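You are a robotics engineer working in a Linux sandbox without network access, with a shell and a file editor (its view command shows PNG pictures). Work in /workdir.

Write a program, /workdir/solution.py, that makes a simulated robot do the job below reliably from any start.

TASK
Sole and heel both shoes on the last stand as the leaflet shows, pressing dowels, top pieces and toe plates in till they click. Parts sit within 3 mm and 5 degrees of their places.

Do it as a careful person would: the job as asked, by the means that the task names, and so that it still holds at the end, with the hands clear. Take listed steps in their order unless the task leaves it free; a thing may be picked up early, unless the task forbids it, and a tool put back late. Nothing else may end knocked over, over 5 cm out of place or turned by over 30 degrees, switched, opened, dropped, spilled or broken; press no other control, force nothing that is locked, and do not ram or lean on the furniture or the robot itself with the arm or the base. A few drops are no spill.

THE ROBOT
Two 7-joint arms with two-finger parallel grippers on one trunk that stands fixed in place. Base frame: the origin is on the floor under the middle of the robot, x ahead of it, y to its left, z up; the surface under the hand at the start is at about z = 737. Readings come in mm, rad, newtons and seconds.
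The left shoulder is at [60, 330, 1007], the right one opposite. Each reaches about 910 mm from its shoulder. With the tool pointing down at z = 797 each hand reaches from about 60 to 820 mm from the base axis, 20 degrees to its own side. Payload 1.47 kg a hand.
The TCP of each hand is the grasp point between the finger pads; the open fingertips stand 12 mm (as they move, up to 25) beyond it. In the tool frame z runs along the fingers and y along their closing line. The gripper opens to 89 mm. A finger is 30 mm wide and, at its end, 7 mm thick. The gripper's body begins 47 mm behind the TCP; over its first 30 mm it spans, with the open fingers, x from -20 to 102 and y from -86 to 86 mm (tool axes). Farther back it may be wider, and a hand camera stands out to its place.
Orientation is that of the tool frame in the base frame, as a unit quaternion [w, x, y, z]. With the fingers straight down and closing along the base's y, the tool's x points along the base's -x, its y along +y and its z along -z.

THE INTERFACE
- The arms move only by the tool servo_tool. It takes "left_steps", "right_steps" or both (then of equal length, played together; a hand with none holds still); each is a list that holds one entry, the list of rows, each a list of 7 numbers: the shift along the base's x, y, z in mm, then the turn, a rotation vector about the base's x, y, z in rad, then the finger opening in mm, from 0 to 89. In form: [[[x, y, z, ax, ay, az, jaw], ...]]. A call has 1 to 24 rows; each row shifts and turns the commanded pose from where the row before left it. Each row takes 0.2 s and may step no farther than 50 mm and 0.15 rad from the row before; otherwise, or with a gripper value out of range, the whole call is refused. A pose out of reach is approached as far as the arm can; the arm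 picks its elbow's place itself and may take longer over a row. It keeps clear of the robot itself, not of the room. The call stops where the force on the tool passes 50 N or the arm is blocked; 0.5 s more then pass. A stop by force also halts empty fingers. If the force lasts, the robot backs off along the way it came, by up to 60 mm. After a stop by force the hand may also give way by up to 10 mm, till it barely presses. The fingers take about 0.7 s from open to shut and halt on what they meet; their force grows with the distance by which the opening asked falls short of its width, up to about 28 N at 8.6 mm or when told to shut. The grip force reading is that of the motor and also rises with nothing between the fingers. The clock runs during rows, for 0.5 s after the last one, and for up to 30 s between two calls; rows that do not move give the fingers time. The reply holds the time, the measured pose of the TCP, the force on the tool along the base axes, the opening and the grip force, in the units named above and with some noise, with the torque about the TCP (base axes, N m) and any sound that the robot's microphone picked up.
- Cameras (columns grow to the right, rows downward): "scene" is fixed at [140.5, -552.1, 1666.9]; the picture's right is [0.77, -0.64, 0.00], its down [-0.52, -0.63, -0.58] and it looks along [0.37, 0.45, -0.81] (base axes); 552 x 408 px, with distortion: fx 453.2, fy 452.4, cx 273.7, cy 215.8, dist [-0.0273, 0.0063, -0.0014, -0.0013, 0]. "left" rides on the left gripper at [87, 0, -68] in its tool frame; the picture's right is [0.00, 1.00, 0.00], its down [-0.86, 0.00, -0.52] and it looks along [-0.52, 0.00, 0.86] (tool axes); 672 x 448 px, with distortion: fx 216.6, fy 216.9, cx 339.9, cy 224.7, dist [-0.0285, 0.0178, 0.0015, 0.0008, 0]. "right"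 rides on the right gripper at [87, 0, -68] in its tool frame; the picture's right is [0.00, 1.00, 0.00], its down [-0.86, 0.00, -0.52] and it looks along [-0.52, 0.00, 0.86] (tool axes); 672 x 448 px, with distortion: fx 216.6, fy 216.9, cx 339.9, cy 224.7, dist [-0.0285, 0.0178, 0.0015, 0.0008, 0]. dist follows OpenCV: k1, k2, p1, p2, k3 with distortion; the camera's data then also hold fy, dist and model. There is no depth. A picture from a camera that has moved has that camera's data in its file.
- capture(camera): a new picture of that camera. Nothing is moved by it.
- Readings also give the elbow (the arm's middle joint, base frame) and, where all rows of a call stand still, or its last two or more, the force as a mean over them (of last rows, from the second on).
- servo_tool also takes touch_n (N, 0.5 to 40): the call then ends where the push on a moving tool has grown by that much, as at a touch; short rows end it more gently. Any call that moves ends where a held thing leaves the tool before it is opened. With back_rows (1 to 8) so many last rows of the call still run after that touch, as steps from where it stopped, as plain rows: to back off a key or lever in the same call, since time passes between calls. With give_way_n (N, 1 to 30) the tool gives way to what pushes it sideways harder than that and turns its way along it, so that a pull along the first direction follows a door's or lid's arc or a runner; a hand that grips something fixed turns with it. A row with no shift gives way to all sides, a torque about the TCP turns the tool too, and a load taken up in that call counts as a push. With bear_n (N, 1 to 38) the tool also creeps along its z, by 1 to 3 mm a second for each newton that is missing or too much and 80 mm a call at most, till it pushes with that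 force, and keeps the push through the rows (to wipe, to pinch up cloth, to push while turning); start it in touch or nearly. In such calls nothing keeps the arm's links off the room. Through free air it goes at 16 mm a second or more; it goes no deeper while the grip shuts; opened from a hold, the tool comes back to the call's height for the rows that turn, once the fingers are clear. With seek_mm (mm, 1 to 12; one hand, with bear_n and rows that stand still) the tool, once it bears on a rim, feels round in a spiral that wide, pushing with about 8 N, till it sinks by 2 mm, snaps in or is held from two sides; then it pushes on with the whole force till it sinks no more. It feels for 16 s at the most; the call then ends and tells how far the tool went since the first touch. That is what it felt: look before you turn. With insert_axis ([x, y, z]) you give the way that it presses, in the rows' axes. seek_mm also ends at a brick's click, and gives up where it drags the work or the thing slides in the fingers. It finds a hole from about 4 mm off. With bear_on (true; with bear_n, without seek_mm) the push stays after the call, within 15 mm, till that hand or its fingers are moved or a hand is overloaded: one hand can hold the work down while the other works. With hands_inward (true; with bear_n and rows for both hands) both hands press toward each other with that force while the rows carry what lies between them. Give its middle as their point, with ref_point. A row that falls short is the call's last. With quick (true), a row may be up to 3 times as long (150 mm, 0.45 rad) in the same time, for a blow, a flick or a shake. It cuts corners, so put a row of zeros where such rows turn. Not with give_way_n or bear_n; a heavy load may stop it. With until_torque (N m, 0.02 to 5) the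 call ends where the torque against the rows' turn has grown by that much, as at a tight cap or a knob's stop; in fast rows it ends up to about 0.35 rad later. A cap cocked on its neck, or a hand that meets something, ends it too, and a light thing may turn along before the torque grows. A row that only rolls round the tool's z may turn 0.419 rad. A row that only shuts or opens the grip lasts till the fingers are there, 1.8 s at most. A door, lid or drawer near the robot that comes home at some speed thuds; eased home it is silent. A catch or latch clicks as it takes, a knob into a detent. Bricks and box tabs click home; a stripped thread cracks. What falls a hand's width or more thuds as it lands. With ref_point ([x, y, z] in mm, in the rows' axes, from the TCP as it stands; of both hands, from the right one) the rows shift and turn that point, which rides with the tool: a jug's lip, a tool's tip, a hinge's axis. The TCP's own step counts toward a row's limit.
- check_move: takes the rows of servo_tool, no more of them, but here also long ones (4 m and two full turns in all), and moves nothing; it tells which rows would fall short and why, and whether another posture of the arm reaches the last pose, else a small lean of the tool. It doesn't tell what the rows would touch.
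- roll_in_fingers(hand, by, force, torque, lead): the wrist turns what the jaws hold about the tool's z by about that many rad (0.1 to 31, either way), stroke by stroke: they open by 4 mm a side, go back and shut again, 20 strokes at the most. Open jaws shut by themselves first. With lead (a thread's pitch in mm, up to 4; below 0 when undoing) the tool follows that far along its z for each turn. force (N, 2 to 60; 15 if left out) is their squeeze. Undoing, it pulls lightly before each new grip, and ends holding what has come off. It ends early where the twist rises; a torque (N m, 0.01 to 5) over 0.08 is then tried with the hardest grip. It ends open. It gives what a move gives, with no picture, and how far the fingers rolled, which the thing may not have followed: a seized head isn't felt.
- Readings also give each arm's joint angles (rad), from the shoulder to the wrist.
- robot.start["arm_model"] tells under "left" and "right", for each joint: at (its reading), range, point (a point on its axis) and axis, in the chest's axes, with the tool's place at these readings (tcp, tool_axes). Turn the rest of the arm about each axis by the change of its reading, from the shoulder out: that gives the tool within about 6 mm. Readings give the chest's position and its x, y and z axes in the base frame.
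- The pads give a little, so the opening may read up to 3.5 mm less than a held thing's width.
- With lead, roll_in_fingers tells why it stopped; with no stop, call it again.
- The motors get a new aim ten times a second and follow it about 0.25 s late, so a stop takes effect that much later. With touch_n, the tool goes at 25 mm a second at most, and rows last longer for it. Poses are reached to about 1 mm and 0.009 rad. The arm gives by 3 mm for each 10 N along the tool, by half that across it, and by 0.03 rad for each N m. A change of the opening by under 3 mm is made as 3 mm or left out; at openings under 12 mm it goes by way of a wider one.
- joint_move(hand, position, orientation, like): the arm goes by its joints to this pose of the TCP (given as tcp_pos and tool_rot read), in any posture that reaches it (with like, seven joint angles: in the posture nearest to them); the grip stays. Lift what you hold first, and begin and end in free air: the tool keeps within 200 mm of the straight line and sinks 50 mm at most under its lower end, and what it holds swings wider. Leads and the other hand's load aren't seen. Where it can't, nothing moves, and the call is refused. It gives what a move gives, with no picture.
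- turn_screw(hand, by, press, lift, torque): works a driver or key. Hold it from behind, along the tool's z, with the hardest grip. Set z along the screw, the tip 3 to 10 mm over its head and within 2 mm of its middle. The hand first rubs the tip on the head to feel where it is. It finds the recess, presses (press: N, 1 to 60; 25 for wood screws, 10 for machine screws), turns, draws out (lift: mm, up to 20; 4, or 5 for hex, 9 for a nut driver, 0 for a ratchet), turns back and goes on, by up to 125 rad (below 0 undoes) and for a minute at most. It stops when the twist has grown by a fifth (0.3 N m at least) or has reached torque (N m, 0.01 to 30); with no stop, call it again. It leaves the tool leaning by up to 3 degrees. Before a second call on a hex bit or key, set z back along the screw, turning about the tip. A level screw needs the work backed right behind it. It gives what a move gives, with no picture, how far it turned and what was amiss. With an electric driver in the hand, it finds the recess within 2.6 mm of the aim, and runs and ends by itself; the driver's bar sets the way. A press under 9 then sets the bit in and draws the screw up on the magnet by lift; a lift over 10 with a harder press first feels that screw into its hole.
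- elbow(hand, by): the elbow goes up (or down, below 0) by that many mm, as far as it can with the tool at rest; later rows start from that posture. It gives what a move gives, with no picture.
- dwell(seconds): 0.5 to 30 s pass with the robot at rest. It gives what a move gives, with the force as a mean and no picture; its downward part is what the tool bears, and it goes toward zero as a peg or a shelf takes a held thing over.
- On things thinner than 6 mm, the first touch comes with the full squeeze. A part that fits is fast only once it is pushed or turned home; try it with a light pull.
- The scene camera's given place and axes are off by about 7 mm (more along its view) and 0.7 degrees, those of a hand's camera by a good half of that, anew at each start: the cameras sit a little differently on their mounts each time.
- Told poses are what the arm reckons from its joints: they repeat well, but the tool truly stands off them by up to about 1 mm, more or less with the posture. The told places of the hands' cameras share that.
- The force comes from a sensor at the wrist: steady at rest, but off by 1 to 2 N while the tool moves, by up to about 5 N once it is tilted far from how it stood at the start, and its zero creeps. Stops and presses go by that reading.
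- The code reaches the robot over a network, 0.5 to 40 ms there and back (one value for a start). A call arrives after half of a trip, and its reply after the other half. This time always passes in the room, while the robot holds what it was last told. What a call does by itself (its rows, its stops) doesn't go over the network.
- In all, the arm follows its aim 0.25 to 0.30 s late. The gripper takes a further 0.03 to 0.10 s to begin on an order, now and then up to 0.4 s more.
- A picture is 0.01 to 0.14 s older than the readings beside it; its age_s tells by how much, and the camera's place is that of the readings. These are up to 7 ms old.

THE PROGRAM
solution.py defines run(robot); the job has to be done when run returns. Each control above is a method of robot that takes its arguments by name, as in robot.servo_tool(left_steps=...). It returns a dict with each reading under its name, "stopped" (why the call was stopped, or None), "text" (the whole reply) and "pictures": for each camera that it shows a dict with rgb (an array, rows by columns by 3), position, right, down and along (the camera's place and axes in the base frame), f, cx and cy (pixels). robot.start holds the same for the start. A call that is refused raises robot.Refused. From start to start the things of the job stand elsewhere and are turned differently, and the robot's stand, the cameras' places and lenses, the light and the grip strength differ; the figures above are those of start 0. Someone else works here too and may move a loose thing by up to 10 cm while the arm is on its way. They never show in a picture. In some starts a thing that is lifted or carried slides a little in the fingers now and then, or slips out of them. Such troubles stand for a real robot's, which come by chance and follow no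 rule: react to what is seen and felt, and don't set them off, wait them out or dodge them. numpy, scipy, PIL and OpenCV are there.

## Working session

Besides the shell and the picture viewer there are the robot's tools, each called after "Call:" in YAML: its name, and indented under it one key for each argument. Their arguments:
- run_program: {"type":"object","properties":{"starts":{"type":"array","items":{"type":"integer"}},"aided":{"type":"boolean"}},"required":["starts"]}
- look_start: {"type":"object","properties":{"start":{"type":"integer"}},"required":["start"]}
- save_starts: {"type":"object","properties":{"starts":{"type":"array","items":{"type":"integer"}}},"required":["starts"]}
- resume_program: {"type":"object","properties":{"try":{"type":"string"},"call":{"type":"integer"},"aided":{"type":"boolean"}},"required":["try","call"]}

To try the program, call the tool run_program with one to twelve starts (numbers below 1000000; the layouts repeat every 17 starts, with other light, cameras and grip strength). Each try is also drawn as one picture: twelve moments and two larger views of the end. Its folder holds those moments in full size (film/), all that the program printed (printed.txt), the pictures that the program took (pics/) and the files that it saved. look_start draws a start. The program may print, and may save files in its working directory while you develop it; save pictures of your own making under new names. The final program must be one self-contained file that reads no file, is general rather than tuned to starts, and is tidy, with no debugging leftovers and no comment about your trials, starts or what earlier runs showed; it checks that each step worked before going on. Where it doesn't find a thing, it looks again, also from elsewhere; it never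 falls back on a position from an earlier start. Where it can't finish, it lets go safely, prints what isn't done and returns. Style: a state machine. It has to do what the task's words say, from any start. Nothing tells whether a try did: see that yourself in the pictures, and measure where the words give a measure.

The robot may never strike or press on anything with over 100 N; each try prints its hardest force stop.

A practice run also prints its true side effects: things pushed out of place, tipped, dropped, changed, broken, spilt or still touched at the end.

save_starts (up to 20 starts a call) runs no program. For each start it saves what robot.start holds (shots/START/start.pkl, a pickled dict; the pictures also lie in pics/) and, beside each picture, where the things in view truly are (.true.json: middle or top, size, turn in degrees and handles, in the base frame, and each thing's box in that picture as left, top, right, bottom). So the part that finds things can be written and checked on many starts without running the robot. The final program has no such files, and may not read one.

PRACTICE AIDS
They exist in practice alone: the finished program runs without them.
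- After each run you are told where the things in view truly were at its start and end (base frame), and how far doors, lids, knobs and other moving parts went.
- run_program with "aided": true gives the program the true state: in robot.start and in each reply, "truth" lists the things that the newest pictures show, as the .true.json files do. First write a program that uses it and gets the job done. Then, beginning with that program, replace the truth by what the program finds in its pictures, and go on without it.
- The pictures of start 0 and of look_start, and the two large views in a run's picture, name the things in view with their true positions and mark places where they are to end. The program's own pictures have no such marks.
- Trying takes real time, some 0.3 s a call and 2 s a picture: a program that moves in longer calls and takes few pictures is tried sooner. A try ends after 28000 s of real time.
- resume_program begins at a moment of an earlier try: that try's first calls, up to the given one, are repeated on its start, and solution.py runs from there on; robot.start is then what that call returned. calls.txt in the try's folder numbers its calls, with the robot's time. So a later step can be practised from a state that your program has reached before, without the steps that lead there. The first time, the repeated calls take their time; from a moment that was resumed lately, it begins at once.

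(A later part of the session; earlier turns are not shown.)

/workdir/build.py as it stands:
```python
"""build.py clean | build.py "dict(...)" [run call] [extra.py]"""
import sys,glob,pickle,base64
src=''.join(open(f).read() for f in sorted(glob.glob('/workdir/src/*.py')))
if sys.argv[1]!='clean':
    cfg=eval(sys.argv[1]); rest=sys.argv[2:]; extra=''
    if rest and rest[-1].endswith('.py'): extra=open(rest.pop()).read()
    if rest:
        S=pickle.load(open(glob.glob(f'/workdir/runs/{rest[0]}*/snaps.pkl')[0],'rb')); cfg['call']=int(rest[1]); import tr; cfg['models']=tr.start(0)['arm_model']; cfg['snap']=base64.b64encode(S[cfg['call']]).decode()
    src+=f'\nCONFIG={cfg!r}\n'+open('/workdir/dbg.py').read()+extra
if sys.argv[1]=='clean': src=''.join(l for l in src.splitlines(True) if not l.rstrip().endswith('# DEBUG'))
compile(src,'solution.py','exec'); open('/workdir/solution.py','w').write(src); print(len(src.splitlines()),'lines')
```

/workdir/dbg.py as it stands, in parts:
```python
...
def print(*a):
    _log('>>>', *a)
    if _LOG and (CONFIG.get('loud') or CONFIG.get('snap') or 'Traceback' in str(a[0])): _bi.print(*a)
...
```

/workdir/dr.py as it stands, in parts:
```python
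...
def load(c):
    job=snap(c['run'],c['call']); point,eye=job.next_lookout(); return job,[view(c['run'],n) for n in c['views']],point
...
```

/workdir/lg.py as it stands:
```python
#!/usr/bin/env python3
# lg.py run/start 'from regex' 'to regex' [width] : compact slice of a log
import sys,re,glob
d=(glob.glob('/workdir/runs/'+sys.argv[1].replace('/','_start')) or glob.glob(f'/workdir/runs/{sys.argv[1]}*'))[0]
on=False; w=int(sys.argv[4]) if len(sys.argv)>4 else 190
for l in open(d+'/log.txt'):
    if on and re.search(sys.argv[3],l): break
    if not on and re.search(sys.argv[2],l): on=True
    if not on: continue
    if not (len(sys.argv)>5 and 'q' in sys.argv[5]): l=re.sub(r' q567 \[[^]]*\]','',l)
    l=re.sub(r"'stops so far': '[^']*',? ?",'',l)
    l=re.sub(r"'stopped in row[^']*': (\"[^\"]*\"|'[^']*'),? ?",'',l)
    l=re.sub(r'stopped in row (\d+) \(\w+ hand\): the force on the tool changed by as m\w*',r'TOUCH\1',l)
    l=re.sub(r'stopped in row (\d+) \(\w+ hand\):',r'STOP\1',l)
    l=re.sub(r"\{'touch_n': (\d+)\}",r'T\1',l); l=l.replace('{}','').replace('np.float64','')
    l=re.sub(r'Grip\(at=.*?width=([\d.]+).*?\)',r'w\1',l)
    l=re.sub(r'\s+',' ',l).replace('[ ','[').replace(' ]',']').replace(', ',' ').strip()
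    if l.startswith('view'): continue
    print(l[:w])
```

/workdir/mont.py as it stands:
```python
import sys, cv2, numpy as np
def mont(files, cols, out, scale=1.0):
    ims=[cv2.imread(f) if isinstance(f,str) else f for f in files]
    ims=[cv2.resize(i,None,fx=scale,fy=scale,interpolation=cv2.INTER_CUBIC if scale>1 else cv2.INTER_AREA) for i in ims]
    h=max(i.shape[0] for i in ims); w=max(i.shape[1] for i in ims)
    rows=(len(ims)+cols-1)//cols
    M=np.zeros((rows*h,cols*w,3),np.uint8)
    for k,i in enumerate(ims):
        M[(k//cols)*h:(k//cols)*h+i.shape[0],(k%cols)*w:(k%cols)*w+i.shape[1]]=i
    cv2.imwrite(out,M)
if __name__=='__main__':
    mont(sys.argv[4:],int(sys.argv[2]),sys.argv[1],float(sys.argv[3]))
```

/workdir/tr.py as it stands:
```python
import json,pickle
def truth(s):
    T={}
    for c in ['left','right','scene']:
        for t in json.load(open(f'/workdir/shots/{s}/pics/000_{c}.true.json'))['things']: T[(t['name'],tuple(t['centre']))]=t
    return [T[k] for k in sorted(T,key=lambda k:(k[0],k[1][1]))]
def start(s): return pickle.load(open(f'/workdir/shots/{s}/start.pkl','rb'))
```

```bash
cd /workdir && cat dbg.py; cat x9.py; cat off.py
```

```text
# ================= development only =================
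import pickle as _pk, time as _time, os as _os, traceback as _tb, builtins as _bi, io as _io, base64 as _b64, zlib as _zl
np.set_printoptions(precision=2, suppress=True, linewidth=220)
_LOG = open('log.txt', 'w') if not globals().get('OFFLINE') else None
def _log(*a):
    if _LOG: _bi.print(*a, file=_LOG); _LOG.flush()
    else: _bi.print(*a)
def print(*a):
    _log('>>>', *a)
    if _LOG and (CONFIG.get('loud') or CONFIG.get('snap') or 'Traceback' in str(a[0])): _bi.print(*a)
_S = dict(calls=0, pics=0, quiet=0, t0=_time.time(), snap=0)
_SHAPES = {f'{k}': v for k, v in list(globals().items()) if isinstance(v, Shape)}
_SHAPES.update({f'SHOE_{k}': v for k, v in SHOES.items()}); _SHAPES.update({f'SOLE_{k}': v for k, v in SOLES.items()}); _SHAPES.update({f'CORK_{k}': v for k, v in CORKS.items()})
def _ps(p): return f'{p[:3,3]} yaw {yaw_of(p):.1f} tilt {tilt_of(p):.1f}'
def _elb(h):
    a = _S.get('job') and _S['job'].arms[h]
    if not a: return ''
    p = a.posture(a.tool); al = unit(p.wrist - a.shoulder); e = a.reading('elbow') - a.shoulder; e = e - (e @ al) * al; up = unit(UP - al[2] * al)
    return f'E{np.degrees(np.arctan2(e @ np.cross(up, al), e @ up)) * MIRROR[h]:.0f}/{norm(a.reading("elbow") - p.elbow):.0f}/{p.stretch:.0f}'
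_call = Link.call
def _call2(self, control, **a):
    r = _call(self, control, **a); _S['calls'] += 1
    if control == 'capture':
        _S['pics'] += 1
        if 'truth' in r: _S['truth'] = r['truth']
        return r
    h = a.get('hand') or ('left' if 'left_steps' in a else 'right')
    rows = a.get(h + '_steps', [[]])[0]
    ex = {k: v for k, v in r.items() if not (k.startswith('left_') or k.startswith('right_') or 'joints allow' in k or k in ('stopped', 'text', 'clock', 'chest position', 'chest axes', 'pictures', 'truth'))}
    _log(f'   #{_S["calls"]} t{r["clock"]:.0f} {h[0]} {control if control!="servo_tool" else len(rows)}', np.sum(rows, 0)[:3] if rows else '', f'j{rows[-1][6]:.0f}' if rows else '',
         {k: v for k, v in a.items() if 'steps' not in k and k != 'insert_axis'} or '', '->', r[h + '_tcp_pos'], 'F', r[h + '_contact_force'], 'o', r[h + '_opening'], 'g', r[h + '_grip_force'],
         'q567', np.degrees(r[h + '_joint angles']).round(), _elb(h), (r['stopped'] or '')[:70], ex or '')
    return r
Link.call = _call2
_view = Arm.view
def _view2(self, picture, obstacles=None):
    v = _view(self, picture, obstacles); v.n = _S['pics']
    if _LOG:
        p = {k: x for k, x in picture.items() if k != 'rgb'}; p['png'] = cv2.imencode('.png', np.ascontiguousarray(picture['rgb'][:, :, ::-1]))[1]
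        _pk.dump(dict(picture=p, fix=self.fix, grey=self.grey, tool=self.tool, opening=self.opening, obstacles=obstacles and obstacles.__dict__, truth=_S.get('truth')), open(f'view_{v.n:03d}.pkl', 'wb'))
        _log(f'   view {v.n} {self.side}')
    return v
Arm.view = _view2
_fit = fit
_FITS = []
def fit(shape, views, guess, slack, *a, **k):
    s = _fit(shape, views, guess, slack, *a, **k)
    if not _S['quiet']:
        _log(f'  fit {shape.name} v{[v.n for v in views]} q{s.quality:.2f} s{s.seen:.2f} {_ps(s.pose)} d', shape.centre(s.pose) - shape.centre(guess), turn_vector(s.pose @ inverse(guess)))
        _FITS.append(([k for k, v in _SHAPES.items() if v is shape][0], [v.n for v in views], s.pose))
    return s
_locate = Bench.locate
def _locate2(self, shape, views, *a, **k):
    _S['quiet'] += 1; t = _time.time()
    try: r = _locate(self, shape, views, *a, **k)
    finally: _S['quiet'] -= 1
    _log(f'  locate {shape.name} v{[v.n for v in views]} {_time.time()-t:.1f}s', *[_ps(p.pose) for p in r])
    for p in r: _FITS.append(([k for k, v in _SHAPES.items() if v is shape][0], [v.n for v in views], p.pose))
    return r
Bench.locate = _locate2
_cal = calibrate
def calibrate(*a):
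    f, s = _cal(*a); _log('  calibrate', len(a[0]), f[:3, 3], turn_vector(f), _ps(s), a[3]); return f, s
class _P(_pk.Pickler):
    def persistent_id(s, o):
        if isinstance(o, Shape): return ('shape', [k for k, v in _SHAPES.items() if v is o][0])
        if isinstance(o, Link): return ('link', '')
        if isinstance(o, View): return ('none', '')
        if isinstance(o, type) and globals().get(o.__name__) is o: return ('class', o.__name__)
class _OldHold:
    def __new__(c, *a): return object.__new__(c)
def _unpickle(data, link):
    class U(_pk.Unpickler):
        def persistent_load(s, p): return dict(shape=_SHAPES.get(p[1]), link=link, none=None)[p[0]] if p[0] != 'class' else _OldHold if p[1] == 'Hold' and CONFIG.get('old') else globals()[p[1]]
    return U(_io.BytesIO(data)).load()
def _wrap(name):
    f = getattr(Job, name)
    def g(self):
        _S['job'] = self
        _log(f'== {name} [{20-len(self.steps)}]', self.steps and f'{self.step.shape.name} {self.step.side}', f'call {_S["calls"]} real {_time.time()-_S["t0"]:.0f}')
        if _LOG and name in ('find', 'plan', 'align', 'insert', 'press', 'inspect', 'recover', 'search', 'grasp', 'finish'):
            b = _io.BytesIO(); _P(b).dump((name, self.__dict__)); _SNAPS.setdefault(_S['calls'], _zl.compress(b.getvalue()))
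        if name == 'find' and (20 - len(self.steps) >= CONFIG.get('stop', 99) or _S['calls'] > CONFIG.get('cap', 850)): return None
        if name == 'find' and 20 - len(self.steps) in CONFIG.get('skip', ()):
            self.steps.pop(0); return self.find if self.steps else self.finish
        if name in CONFIG.get('hook', {}): return globals()[CONFIG['hook'][name]](self, f)
        if name == 'approach':
            h = self.hold; _log(f'  plan {h.arm.side} cost {h.cost:.0f} w{h.grip.width} {tuple(h.manner)} pick {_ps(h.pick@h.tool)} put {_ps(h.put@h.tool)}')
            if h.cost > 90 or self.errand != 'insert': print('HOLD', h.arm.side[0], round(h.cost), round(h.grip.width), tuple(map(int, h.manner)), 'via ' + self.errand if self.errand != 'insert' else '')
        return f(self)
    g.__name__ = name
    setattr(Job, name, g)
_SNAPS = {}
_names = list(Job.__dict__)
for _n in _names[_names.index('find_stand'):]:
    if not _n.startswith('_'): _wrap(_n)
_run = run
def run(robot):
    try:
        if CONFIG.get('snap'):
            link = Link(robot); job = Job.__new__(Job)
            name, job.__dict__ = _unpickle(_zl.decompress(_b64.b64decode(CONFIG['snap'])), link)
            _S['calls'] = CONFIG['call']
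            if not hasattr(job, 'failures'):
                job.failures, job.visited, job.place, job.presses, job.hold = [], [], None, 0, None
                for a in job.arms.values(): a.load = 0
                job.bench.leads = [Lead(*l, 180) for l in job.bench.leads]
            if not hasattr(job, 'unsurveyed'): job.unsurveyed = []
            if not hasattr(job, 'wary'): job.wary = False
            for a in job.arms.values():
                if not hasattr(a, 'model'): a.model, a.chest, a.room = CONFIG['models'][a.side], frame(0, 0, 1007), job.bench.fixtures()
                a.rest = shifted(DOWN, a.shoulder + [310, -110 * MIRROR[a.side], 20])
            job.run(getattr(job, CONFIG.get('state', name)))
        else: _run(robot)
    except Exception:
        print(_tb.format_exc())
    finally:
        _pk.dump(_FITS, open('fits.pkl', 'wb')); _pk.dump(_SNAPS, open('snaps.pkl', 'wb'))
        print(f'calls {_S["calls"]} pics {_S["pics"]} real {_time.time()-_S["t0"]:.0f}')

# induced drops: open the fingers somewhere along the carry
_rng = np.random.default_rng(CONFIG.get('seed', 0))
_dropped = set()
def drop(self, f):
    k = [i for i, s in enumerate(leaflet_steps()) if s.side == self.step.side and s.shape is self.step.shape and np.allclose(s.place, self.step.place)][0]
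    if not _dropped: globals()['_rng'] = np.random.default_rng(int(abs(self.bench.stand[0, 3]) * 1000) + CONFIG.get('seed', 0))
    if k in _dropped or k not in CONFIG['drops'] or self.errand != 'insert': return f(self)
    _dropped.add(k)
    arm = self.arm
    over = shifted(self.shoe @ self.place, (self.step.entry + 16) * self.normal)
    poses, _ = route(arm, arm.within_reach(over @ inverse(self.held)), self.bench.obstacles(self.part), apply(self.held, self.part.shape.cloud[::3]))
    path = [arm.tool]
    for a, b in zip(path + poses, poses):
        n = int(max(norm(b[:3, 3] - a[:3, 3]) / 32, norm(turn_vector(b @ inverse(a))) / 7.5)) + 1
        path += [blend(a, b, (i + 1) / n) for i in range(n)]
    i = int(_rng.integers(1, len(path))); arm.aim = arm.tool
    if i > 12: arm.move(path[1:i - 10], 33)
    leg = [arm.aim] + path[max(1, i - 10) if i > 12 else 1:i + 3]; first = len(leg) - len(path[i:i + 3])
    leg += leg[-1:] * 2
    rows = [np.r_[b[:3, 3] - a[:3, 3], np.radians(turn_vector(b @ inverse(a))), arm.jaw if j + 2 < first else self.hold.grip.width + 6].tolist() for j, (a, b) in enumerate(zip(leg, leg[1:]))]
    arm.link.call('servo_tool', **{arm.side + '_steps': [rows]}); arm.aim = arm.tool; arm.jaw = self.hold.grip.width + 6
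    print('DROP', apply(inverse(self.bench.stand), self.part.shape.centre(path[i] @ self.held)).round())
    raise Setback('dropped')
def _truth(self):
    key = {'dark lift': 'dark', 'pale lift': 'pale', 'sole': 'sole'}.get(self.step.shape.name, self.step.shape.name)
    return [(np.array(t['centre']), t['tilt']) for t in _S.get('truth') or [] if key in t['name']]
def skip_on(self, f):
    print('GIVE UP')
    if self.holding():
        self.arm.aim = self.arm.tool; self.arm.move([shifted(self.arm.tool, 40 * UP)]); self.travel(shifted(self.arm.rest, [0, 0, -150])); self.let_go()
    st = self.steps.pop(0)
    if st.shape.name == 'sole': self.steps = [s for s in self.steps if s.side != st.side]
    if 'lift' in st.shape.name: self.steps = [s for s in self.steps if s.side != st.side or s.shape is TOE_PLATE]
    self.held = None; self.hold, self.failures, self.visited = None, [], []
    return self.find if self.steps else self.finish
_looks = {}
_nl = Job.next_lookout
Job.next_lookout = lambda self: _nl(self) if _looks.get(len(self.steps), 0) < CONFIG.get('looks', 12) else None
def count_search(self, f):
    n = len(self.loose(self.step.shape))
    try: return f(self)
    finally:
        _looks[len(self.steps)] = _looks.get(len(self.steps), 0) + 1
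        T = _truth(self); known = [p.centre for p in self.loose(self.step.shape)[:n] + self.bench.fitted if p.shape.name == self.step.shape.name]
        _log('  TRUTH', *[f'{c} t{t}' for c, t in T if all(norm(c - k) > 9 for k in known)])
        for p in self.loose(self.step.shape)[n:]:
            c, t = min(T, key=lambda x: norm(x[0] - p.centre), default=(np.zeros(3), 0))
            print('FOUND' if norm(c - p.centre) < 10 else 'FALSE', apply(inverse(self.bench.stand), p.centre).round(), f't{tilt_of(p.pose):.0f}/{t} err', (p.centre - c).round())
import glob,time,sys,pickle,zlib
OFFLINE=True; CONFIG={}
for f in sorted(glob.glob('/workdir/src/*.py')): exec(compile(open(f).read(),f,'exec'))
exec(compile(open('/workdir/dbg.py').read(),'dbg.py','exec'))
from tr import *
from mont import mont
SH=_SHAPES; ps=_ps; ST=_S; rawfit=_fit
def rd(run): return (glob.glob(f'/workdir/runs/{run}') or glob.glob('/workdir/runs/'+run.replace('/','_start')) or glob.glob(f'/workdir/runs/{run}*'))[0]
def view(run,n):
    d=pickle.load(open(f'{rd(run)}/view_{int(n):03d}.pkl','rb')); p=d['picture']; p['rgb']=cv2.imdecode(p['png'],1)[:,:,::-1]
    o=None
    if d['obstacles']: o=Obstacles.__new__(Obstacles); o.__dict__=d['obstacles']
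    v=View(p,d['fix'],d['grey'],d['tool'],d['opening'],o); v.n=int(n); v.truth=d.get('truth'); return v
def snap(run,call=None):
    S=pickle.load(open(rd(run)+'/snaps.pkl','rb'))
    class R: start=start(0)
    job=Job.__new__(Job); name,job.__dict__=_unpickle(zlib.decompress(S[call if call is not None else min(S)]),Link(R))
    for a in job.arms.values():
        if not hasattr(a,'model'): a.model,a.chest,a.room=R.start['arm_model'][a.side],frame(0,0,1007),job.bench.fixtures()
        a.rest=shifted(DOWN, a.shoulder + [310, -110 * MIRROR[a.side], 20])
    return job
def draw(im,v,shape,pose,c=(0,255,0),sc=1,o=(0,0)):
    P=apply(pose,shape.contour(v,pose)[0])
    for p,s in zip(v.project(P),v.shows(P)): cv2.circle(im,tuple(((p+.5-o)*sc-.5).round().astype(int)),0 if sc<2 else 1,c if s else (0,0,255),-1)
def image(v,sc=1): return cv2.resize(np.ascontiguousarray(v.rgb[:,:,::-1].astype(np.uint8)),None,fx=sc,fy=sc,interpolation=cv2.INTER_CUBIC if sc>1 else cv2.INTER_AREA)
if __name__=='__main__':
    # off.py cols scale run:n ...   (suffix - for no overlay)
    cols,sc=int(sys.argv[1]),float(sys.argv[2]); ims=[]
    for a in sys.argv[3:]:
        if ':' in a: run,a=a.split(':')
        v=view(run,a.rstrip('-')); im=image(v,sc)
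        if not a.endswith('-'):
            for k,ns,pose in pickle.load(open(rd(run)+'/fits.pkl','rb')):
                if v.n in ns: draw(im,v,SH[k],pose,(0,255,0),sc)
        cv2.putText(im,f'{run}:{a}',(5,20),0,0.6,(0,255,255),2); ims.append(im)
    mont(ims,cols,'/workdir/v/a.png')
import builtins; say=builtins.print
```

```bash
cd /workdir && python3 build.py "dict(state='plan', stop=10, cap=1300)" 039_start39 296
```

```text
2325 lines
```

Call:
resume_program:
  try: "039_start39"
  call: 296

```text
start 39: the program ran to its end; ended at 672 s after 50 calls; force stops 1, the hardest at 50 N; side effects: none; picture: runs/041_start39/film.png
truly, at the start (base frame, mm): steel shank middle [484.0, -445.0, 768.0], turned 5.0 degrees; cork filler middle [545.0, -377.0, 768.0], turned 5.0 degrees; leather sole middle [527.0, -190.0, 776.0], turned 5.0 degrees; dark heel lift middle [435.0, -299.0, 769.0], turned 5.0 degrees; pale heel lift middle [634.0, -281.0, 769.0], turned 5.0 degrees; dark heel lift middle [534.0, -290.0, 769.0], turned 5.0 degrees; steel shank middle [564.0, 448.0, 768.0], turned -10.0 degrees; cork filler middle [619.0, 374.0, 768.0], turned -10.0 degrees; leather sole middle [749.0, 155.0, 769.0], turned -179.0 degrees; dark heel lift middle [502.0, 307.0, 769.0], turned -10.0 degrees; pale heel lift middle [699.0, 271.0, 769.0], turned -10.0 degrees; dark heel lift middle [600.0, 289.0, 769.0], turned -10.0 degrees; heel dowel middle [576.0, -435.0, 777.0], turned 5.0 degrees; heel dowel middle [621.0, -431.0, 777.0], turned 5.0 degrees; rubber top piece middle [442.0, -387.0, 771.0], turned 5.0 degrees; toe plate middle [543.0, -504.0, 756.0], turned 148.0 degrees
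truly, at the end (base frame, mm): steel shank middle [541.0, -79.0, 877.0], turned -1.0 degrees; cork filler middle [616.0, -80.0, 885.0], turned -1.0 degrees; leather sole middle [557.0, -80.0, 882.0], turned -1.0 degrees; dark heel lift middle [435.0, -299.0, 769.0], turned 5.0 degrees; pale heel lift middle [634.0, -281.0, 769.0], turned 5.0 degrees; dark heel lift middle [534.0, -290.0, 769.0], turned 5.0 degrees; steel shank middle [541.0, 41.0, 877.0], turned 0.0 degrees; cork filler middle [617.0, 41.0, 885.0], turned 0.0 degrees; leather sole middle [558.0, 40.0, 882.0], turned 0.0 degrees; dark heel lift middle [502.0, 307.0, 769.0], turned -10.0 degrees; pale heel lift middle [699.0, 271.0, 769.0], turned -10.0 degrees; dark heel lift middle [600.0, 289.0, 769.0], turned -10.0 degrees; heel dowel middle [485.0, -79.0, 879.0], turned 21.0 degrees; heel dowel middle [455.0, -79.0, 879.0], turned 45.0 degrees; rubber top piece middle [442.0, -387.0, 771.0], turned 5.0 degrees; toe plate middle [543.0, -504.0, 756.0], turned 148.0 degrees
HOLD r 96 0 (0, 0, 0, 0) via slide
tight
HOLD r 105 53 (0, 0, -24, 0) 
short sole 0.2
seen 0.91 [ 0.27 -0.53  0.24] [ 0.04 -0.04 -0.51]
before 0.2
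calls 346 pics 8 real 532
```

```bash
cd /workdir && ./lg.py 041/39 'slide' 'plan' 200 | head -40; python3 -c "
import pickle; print(sorted(pickle.load(open('runs/039_start32/snaps.pkl','rb')))[30:70])"; python3 build.py "dict(stop=8, cap=1300)" 039_start32 149
```

```text
>>> HOLD r 96 0 (0 0 0 0) via slide
#297 t583 r 14 [216.66 -101.53 -139.44] j8 -> [710.3 -244.3 818.9] F [-0.5 -0.4 1.0] o 8.0 g 0.1 E-4/10/575
fit sole v[1] q0.97 s0.80 [428.05 -155.54 763.39] yaw -3.7 tilt 14.8 d [-0.25 0.1 -0.52] [0.72 0.21 0.09]
>>> tight
#299 t587 r 7 [-50.68 58.35 2.] j8 T10 -> [659.9 -185.7 821.3] F [-0.6 -0.3 0.9] o 8.0 g 0.0 E-5/17/525
fit sole v[1 2] q0.97 s0.84 [428.39 -155.71 763.49] yaw -3.7 tilt 14.7 d [0.33 -0.18 0.22] [0.11 -0.07 -0.]
fit sole v[1 2] q0.35 s0.81 [429.48 -156.73 766.04] yaw -2.8 tilt 0.2 d [1.39 -0.68 -1.73] [-0.04 0.15 1.2]
== slide [9] sole right call 300 real 450
#301 t589 r 5 [0. 0. 0.] j0 -> [660.0 -185.9 821.3] F [-0.7 -0.3 0.9] o 0.0 g 22.0 E-5/17/525
#302 t591 r 11 [1.15 14.07 -16.32] j0 T3 -> [661.7 -171.5 805.0] F [-0.5 -0.4 1.0] o 0.0 g 22.2 E-6/19/527
#303 t596 r 21 [-59.95 4.05 0.] j0 T10 -> [600.4 -167.6 804.7] F [-0.2 -0.2 1.0] o 0.0 g 21.8 E-5/19/471
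#304 t598 r 4 [0. 0. 20.] j0 -> [600.3 -167.6 824.4] F [-0.4 -0.3 0.9] o 0.0 g 22.0 E-4/17/470
== start_afresh [9] sole right call 304 real 464
== recover [9] sole right call 304 real 464
== find [9] sole right call 304 real 464
== survey [9] sole right call 304 real 464
#305 t601 r 13 [-28.08 -139.34 158.77] j89 -> [572.2 -306.5 983.3] F [-0.4 -0.3 0.7] o 89.0 g 0.1 E0/0/488
#307 t605 r 19 [-45.98 -51.8 -11.13] j89 -> [525.8 -358.9 972.1] F [-0.5 -0.4 1.0] o 89.0 g 0.1 E-0/2/345
fit leaflet v[3 4] q0.97 s0.33 [732.84 -274.39 752.82] yaw 1.2 tilt 60.4 d [11.94 7.17 0.58] [0.58 -0.36 2.16]
locate sole v[3 4] 0.9s [370.86 -155.5 761.75] yaw -2.9 tilt 15.1
locate top piece v[3 4] 0.7s [428.31 -388.6 773.85] yaw 4.8 tilt 0.9
locate dark lift v[3 4] 0.6s [520.92 -291.77 772.95] yaw 4.9 tilt 0.0 [420.51 -300.48 772.19] yaw 5.1 tilt 0.1
locate pale lift v[3 4] 0.8s [620.64 -283.2 772.18] yaw 5.1 tilt 0.0
locate cork filler v[3 4] 0.5s
locate shank v[3 4] 0.5s
locate toe plate v[3 4] 3.2s [543.72 -506.52 764.49] yaw 147.6 tilt 0.0
locate dowel v[3 4] 4.7s
== find [9] sole right call 308 real 482
[159, 173, 178, 190, 203, 216, 222, 230, 235, 247, 254, 258, 267, 275, 308, 322, 334, 339, 357, 362, 366, 370, 378, 386, 391, 403, 414, 419, 424, 452, 485, 493, 498, 510, 515, 519, 523, 531, 535, 540]
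2325 lines
```

Call:
resume_program:
  try: "039_start32"
  call: 149

```text
start 32: the program ran to its end; ended at 484 s after 100 calls; force stops 2, the hardest at 57 N; side effects: none; picture: runs/042_start32/film.png
truly, at the start (base frame, mm): steel shank middle [401.0, -321.0, 762.0], turned 0.0 degrees; cork filler middle [469.0, -258.0, 762.0], turned 0.0 degrees; leather sole middle [468.0, -71.0, 770.0], turned 0.0 degrees; dark heel lift middle [366.0, -170.0, 763.0], turned 0.0 degrees; pale heel lift middle [566.0, -172.0, 763.0], turned 0.0 degrees; dark heel lift middle [466.0, -171.0, 763.0], turned 0.0 degrees; steel shank middle [458.0, 524.0, 762.0], turned 0.0 degrees; cork filler middle [526.0, 461.0, 762.0], turned 0.0 degrees; leather sole middle [525.0, 274.0, 770.0], turned 0.0 degrees; dark heel lift middle [423.0, 374.0, 763.0], turned 0.0 degrees; pale heel lift middle [623.0, 375.0, 763.0], turned 0.0 degrees; dark heel lift middle [523.0, 374.0, 763.0], turned 0.0 degrees; heel dowel middle [494.0, -319.0, 771.0], turned 0.0 degrees; heel dowel middle [539.0, -320.0, 771.0], turned 0.0 degrees; rubber top piece middle [366.0, -258.0, 764.0], turned 0.0 degrees; toe plate middle [286.0, -101.0, 750.0], turned -155.0 degrees
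truly, at the end (base frame, mm): steel shank middle [462.0, 35.0, 871.0], turned -1.0 degrees; cork filler middle [538.0, 35.0, 879.0], turned 0.0 degrees; leather sole middle [468.0, -71.0, 770.0], turned 0.0 degrees; dark heel lift middle [366.0, -170.0, 763.0], turned 0.0 degrees; pale heel lift middle [566.0, -172.0, 763.0], turned 0.0 degrees; dark heel lift middle [466.0, -171.0, 763.0], turned 0.0 degrees; steel shank middle [463.0, 156.0, 871.0], turned 1.0 degrees; cork filler middle [538.0, 155.0, 879.0], turned -1.0 degrees; leather sole middle [525.0, 274.0, 770.0], turned 0.0 degrees; dark heel lift middle [423.0, 374.0, 763.0], turned 0.0 degrees; dark heel lift middle [523.0, 374.0, 763.0], turned 0.0 degrees; heel dowel middle [375.0, 36.0, 873.0], turned 45.0 degrees; heel dowel middle [406.0, 36.0, 873.0], turned 87.0 degrees; rubber top piece middle [365.0, -258.0, 764.0], turned 0.0 degrees; toe plate middle [286.0, -101.0, 750.0], turned -155.0 degrees; heel dowel middle [376.0, 156.0, 873.0], turned -59.0 degrees
wiggle 9.2
seek 8.8
short dowel 3.2
before 5.4
pressed 1 38 -0.5
short dowel 5.8
before 6.1
pressed 1 38 -0.4
short dowel 5.0
before 5.9
pressed 1 26 0.1
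short dowel 4.6
before 5.7
pressed 1 26 -0.5
calls 249 pics 12 real 417
```

```bash
cd /workdir && cp -r src src_v8 && python3 build.py "dict(cap=1300)"
```

```text
2325 lines
```

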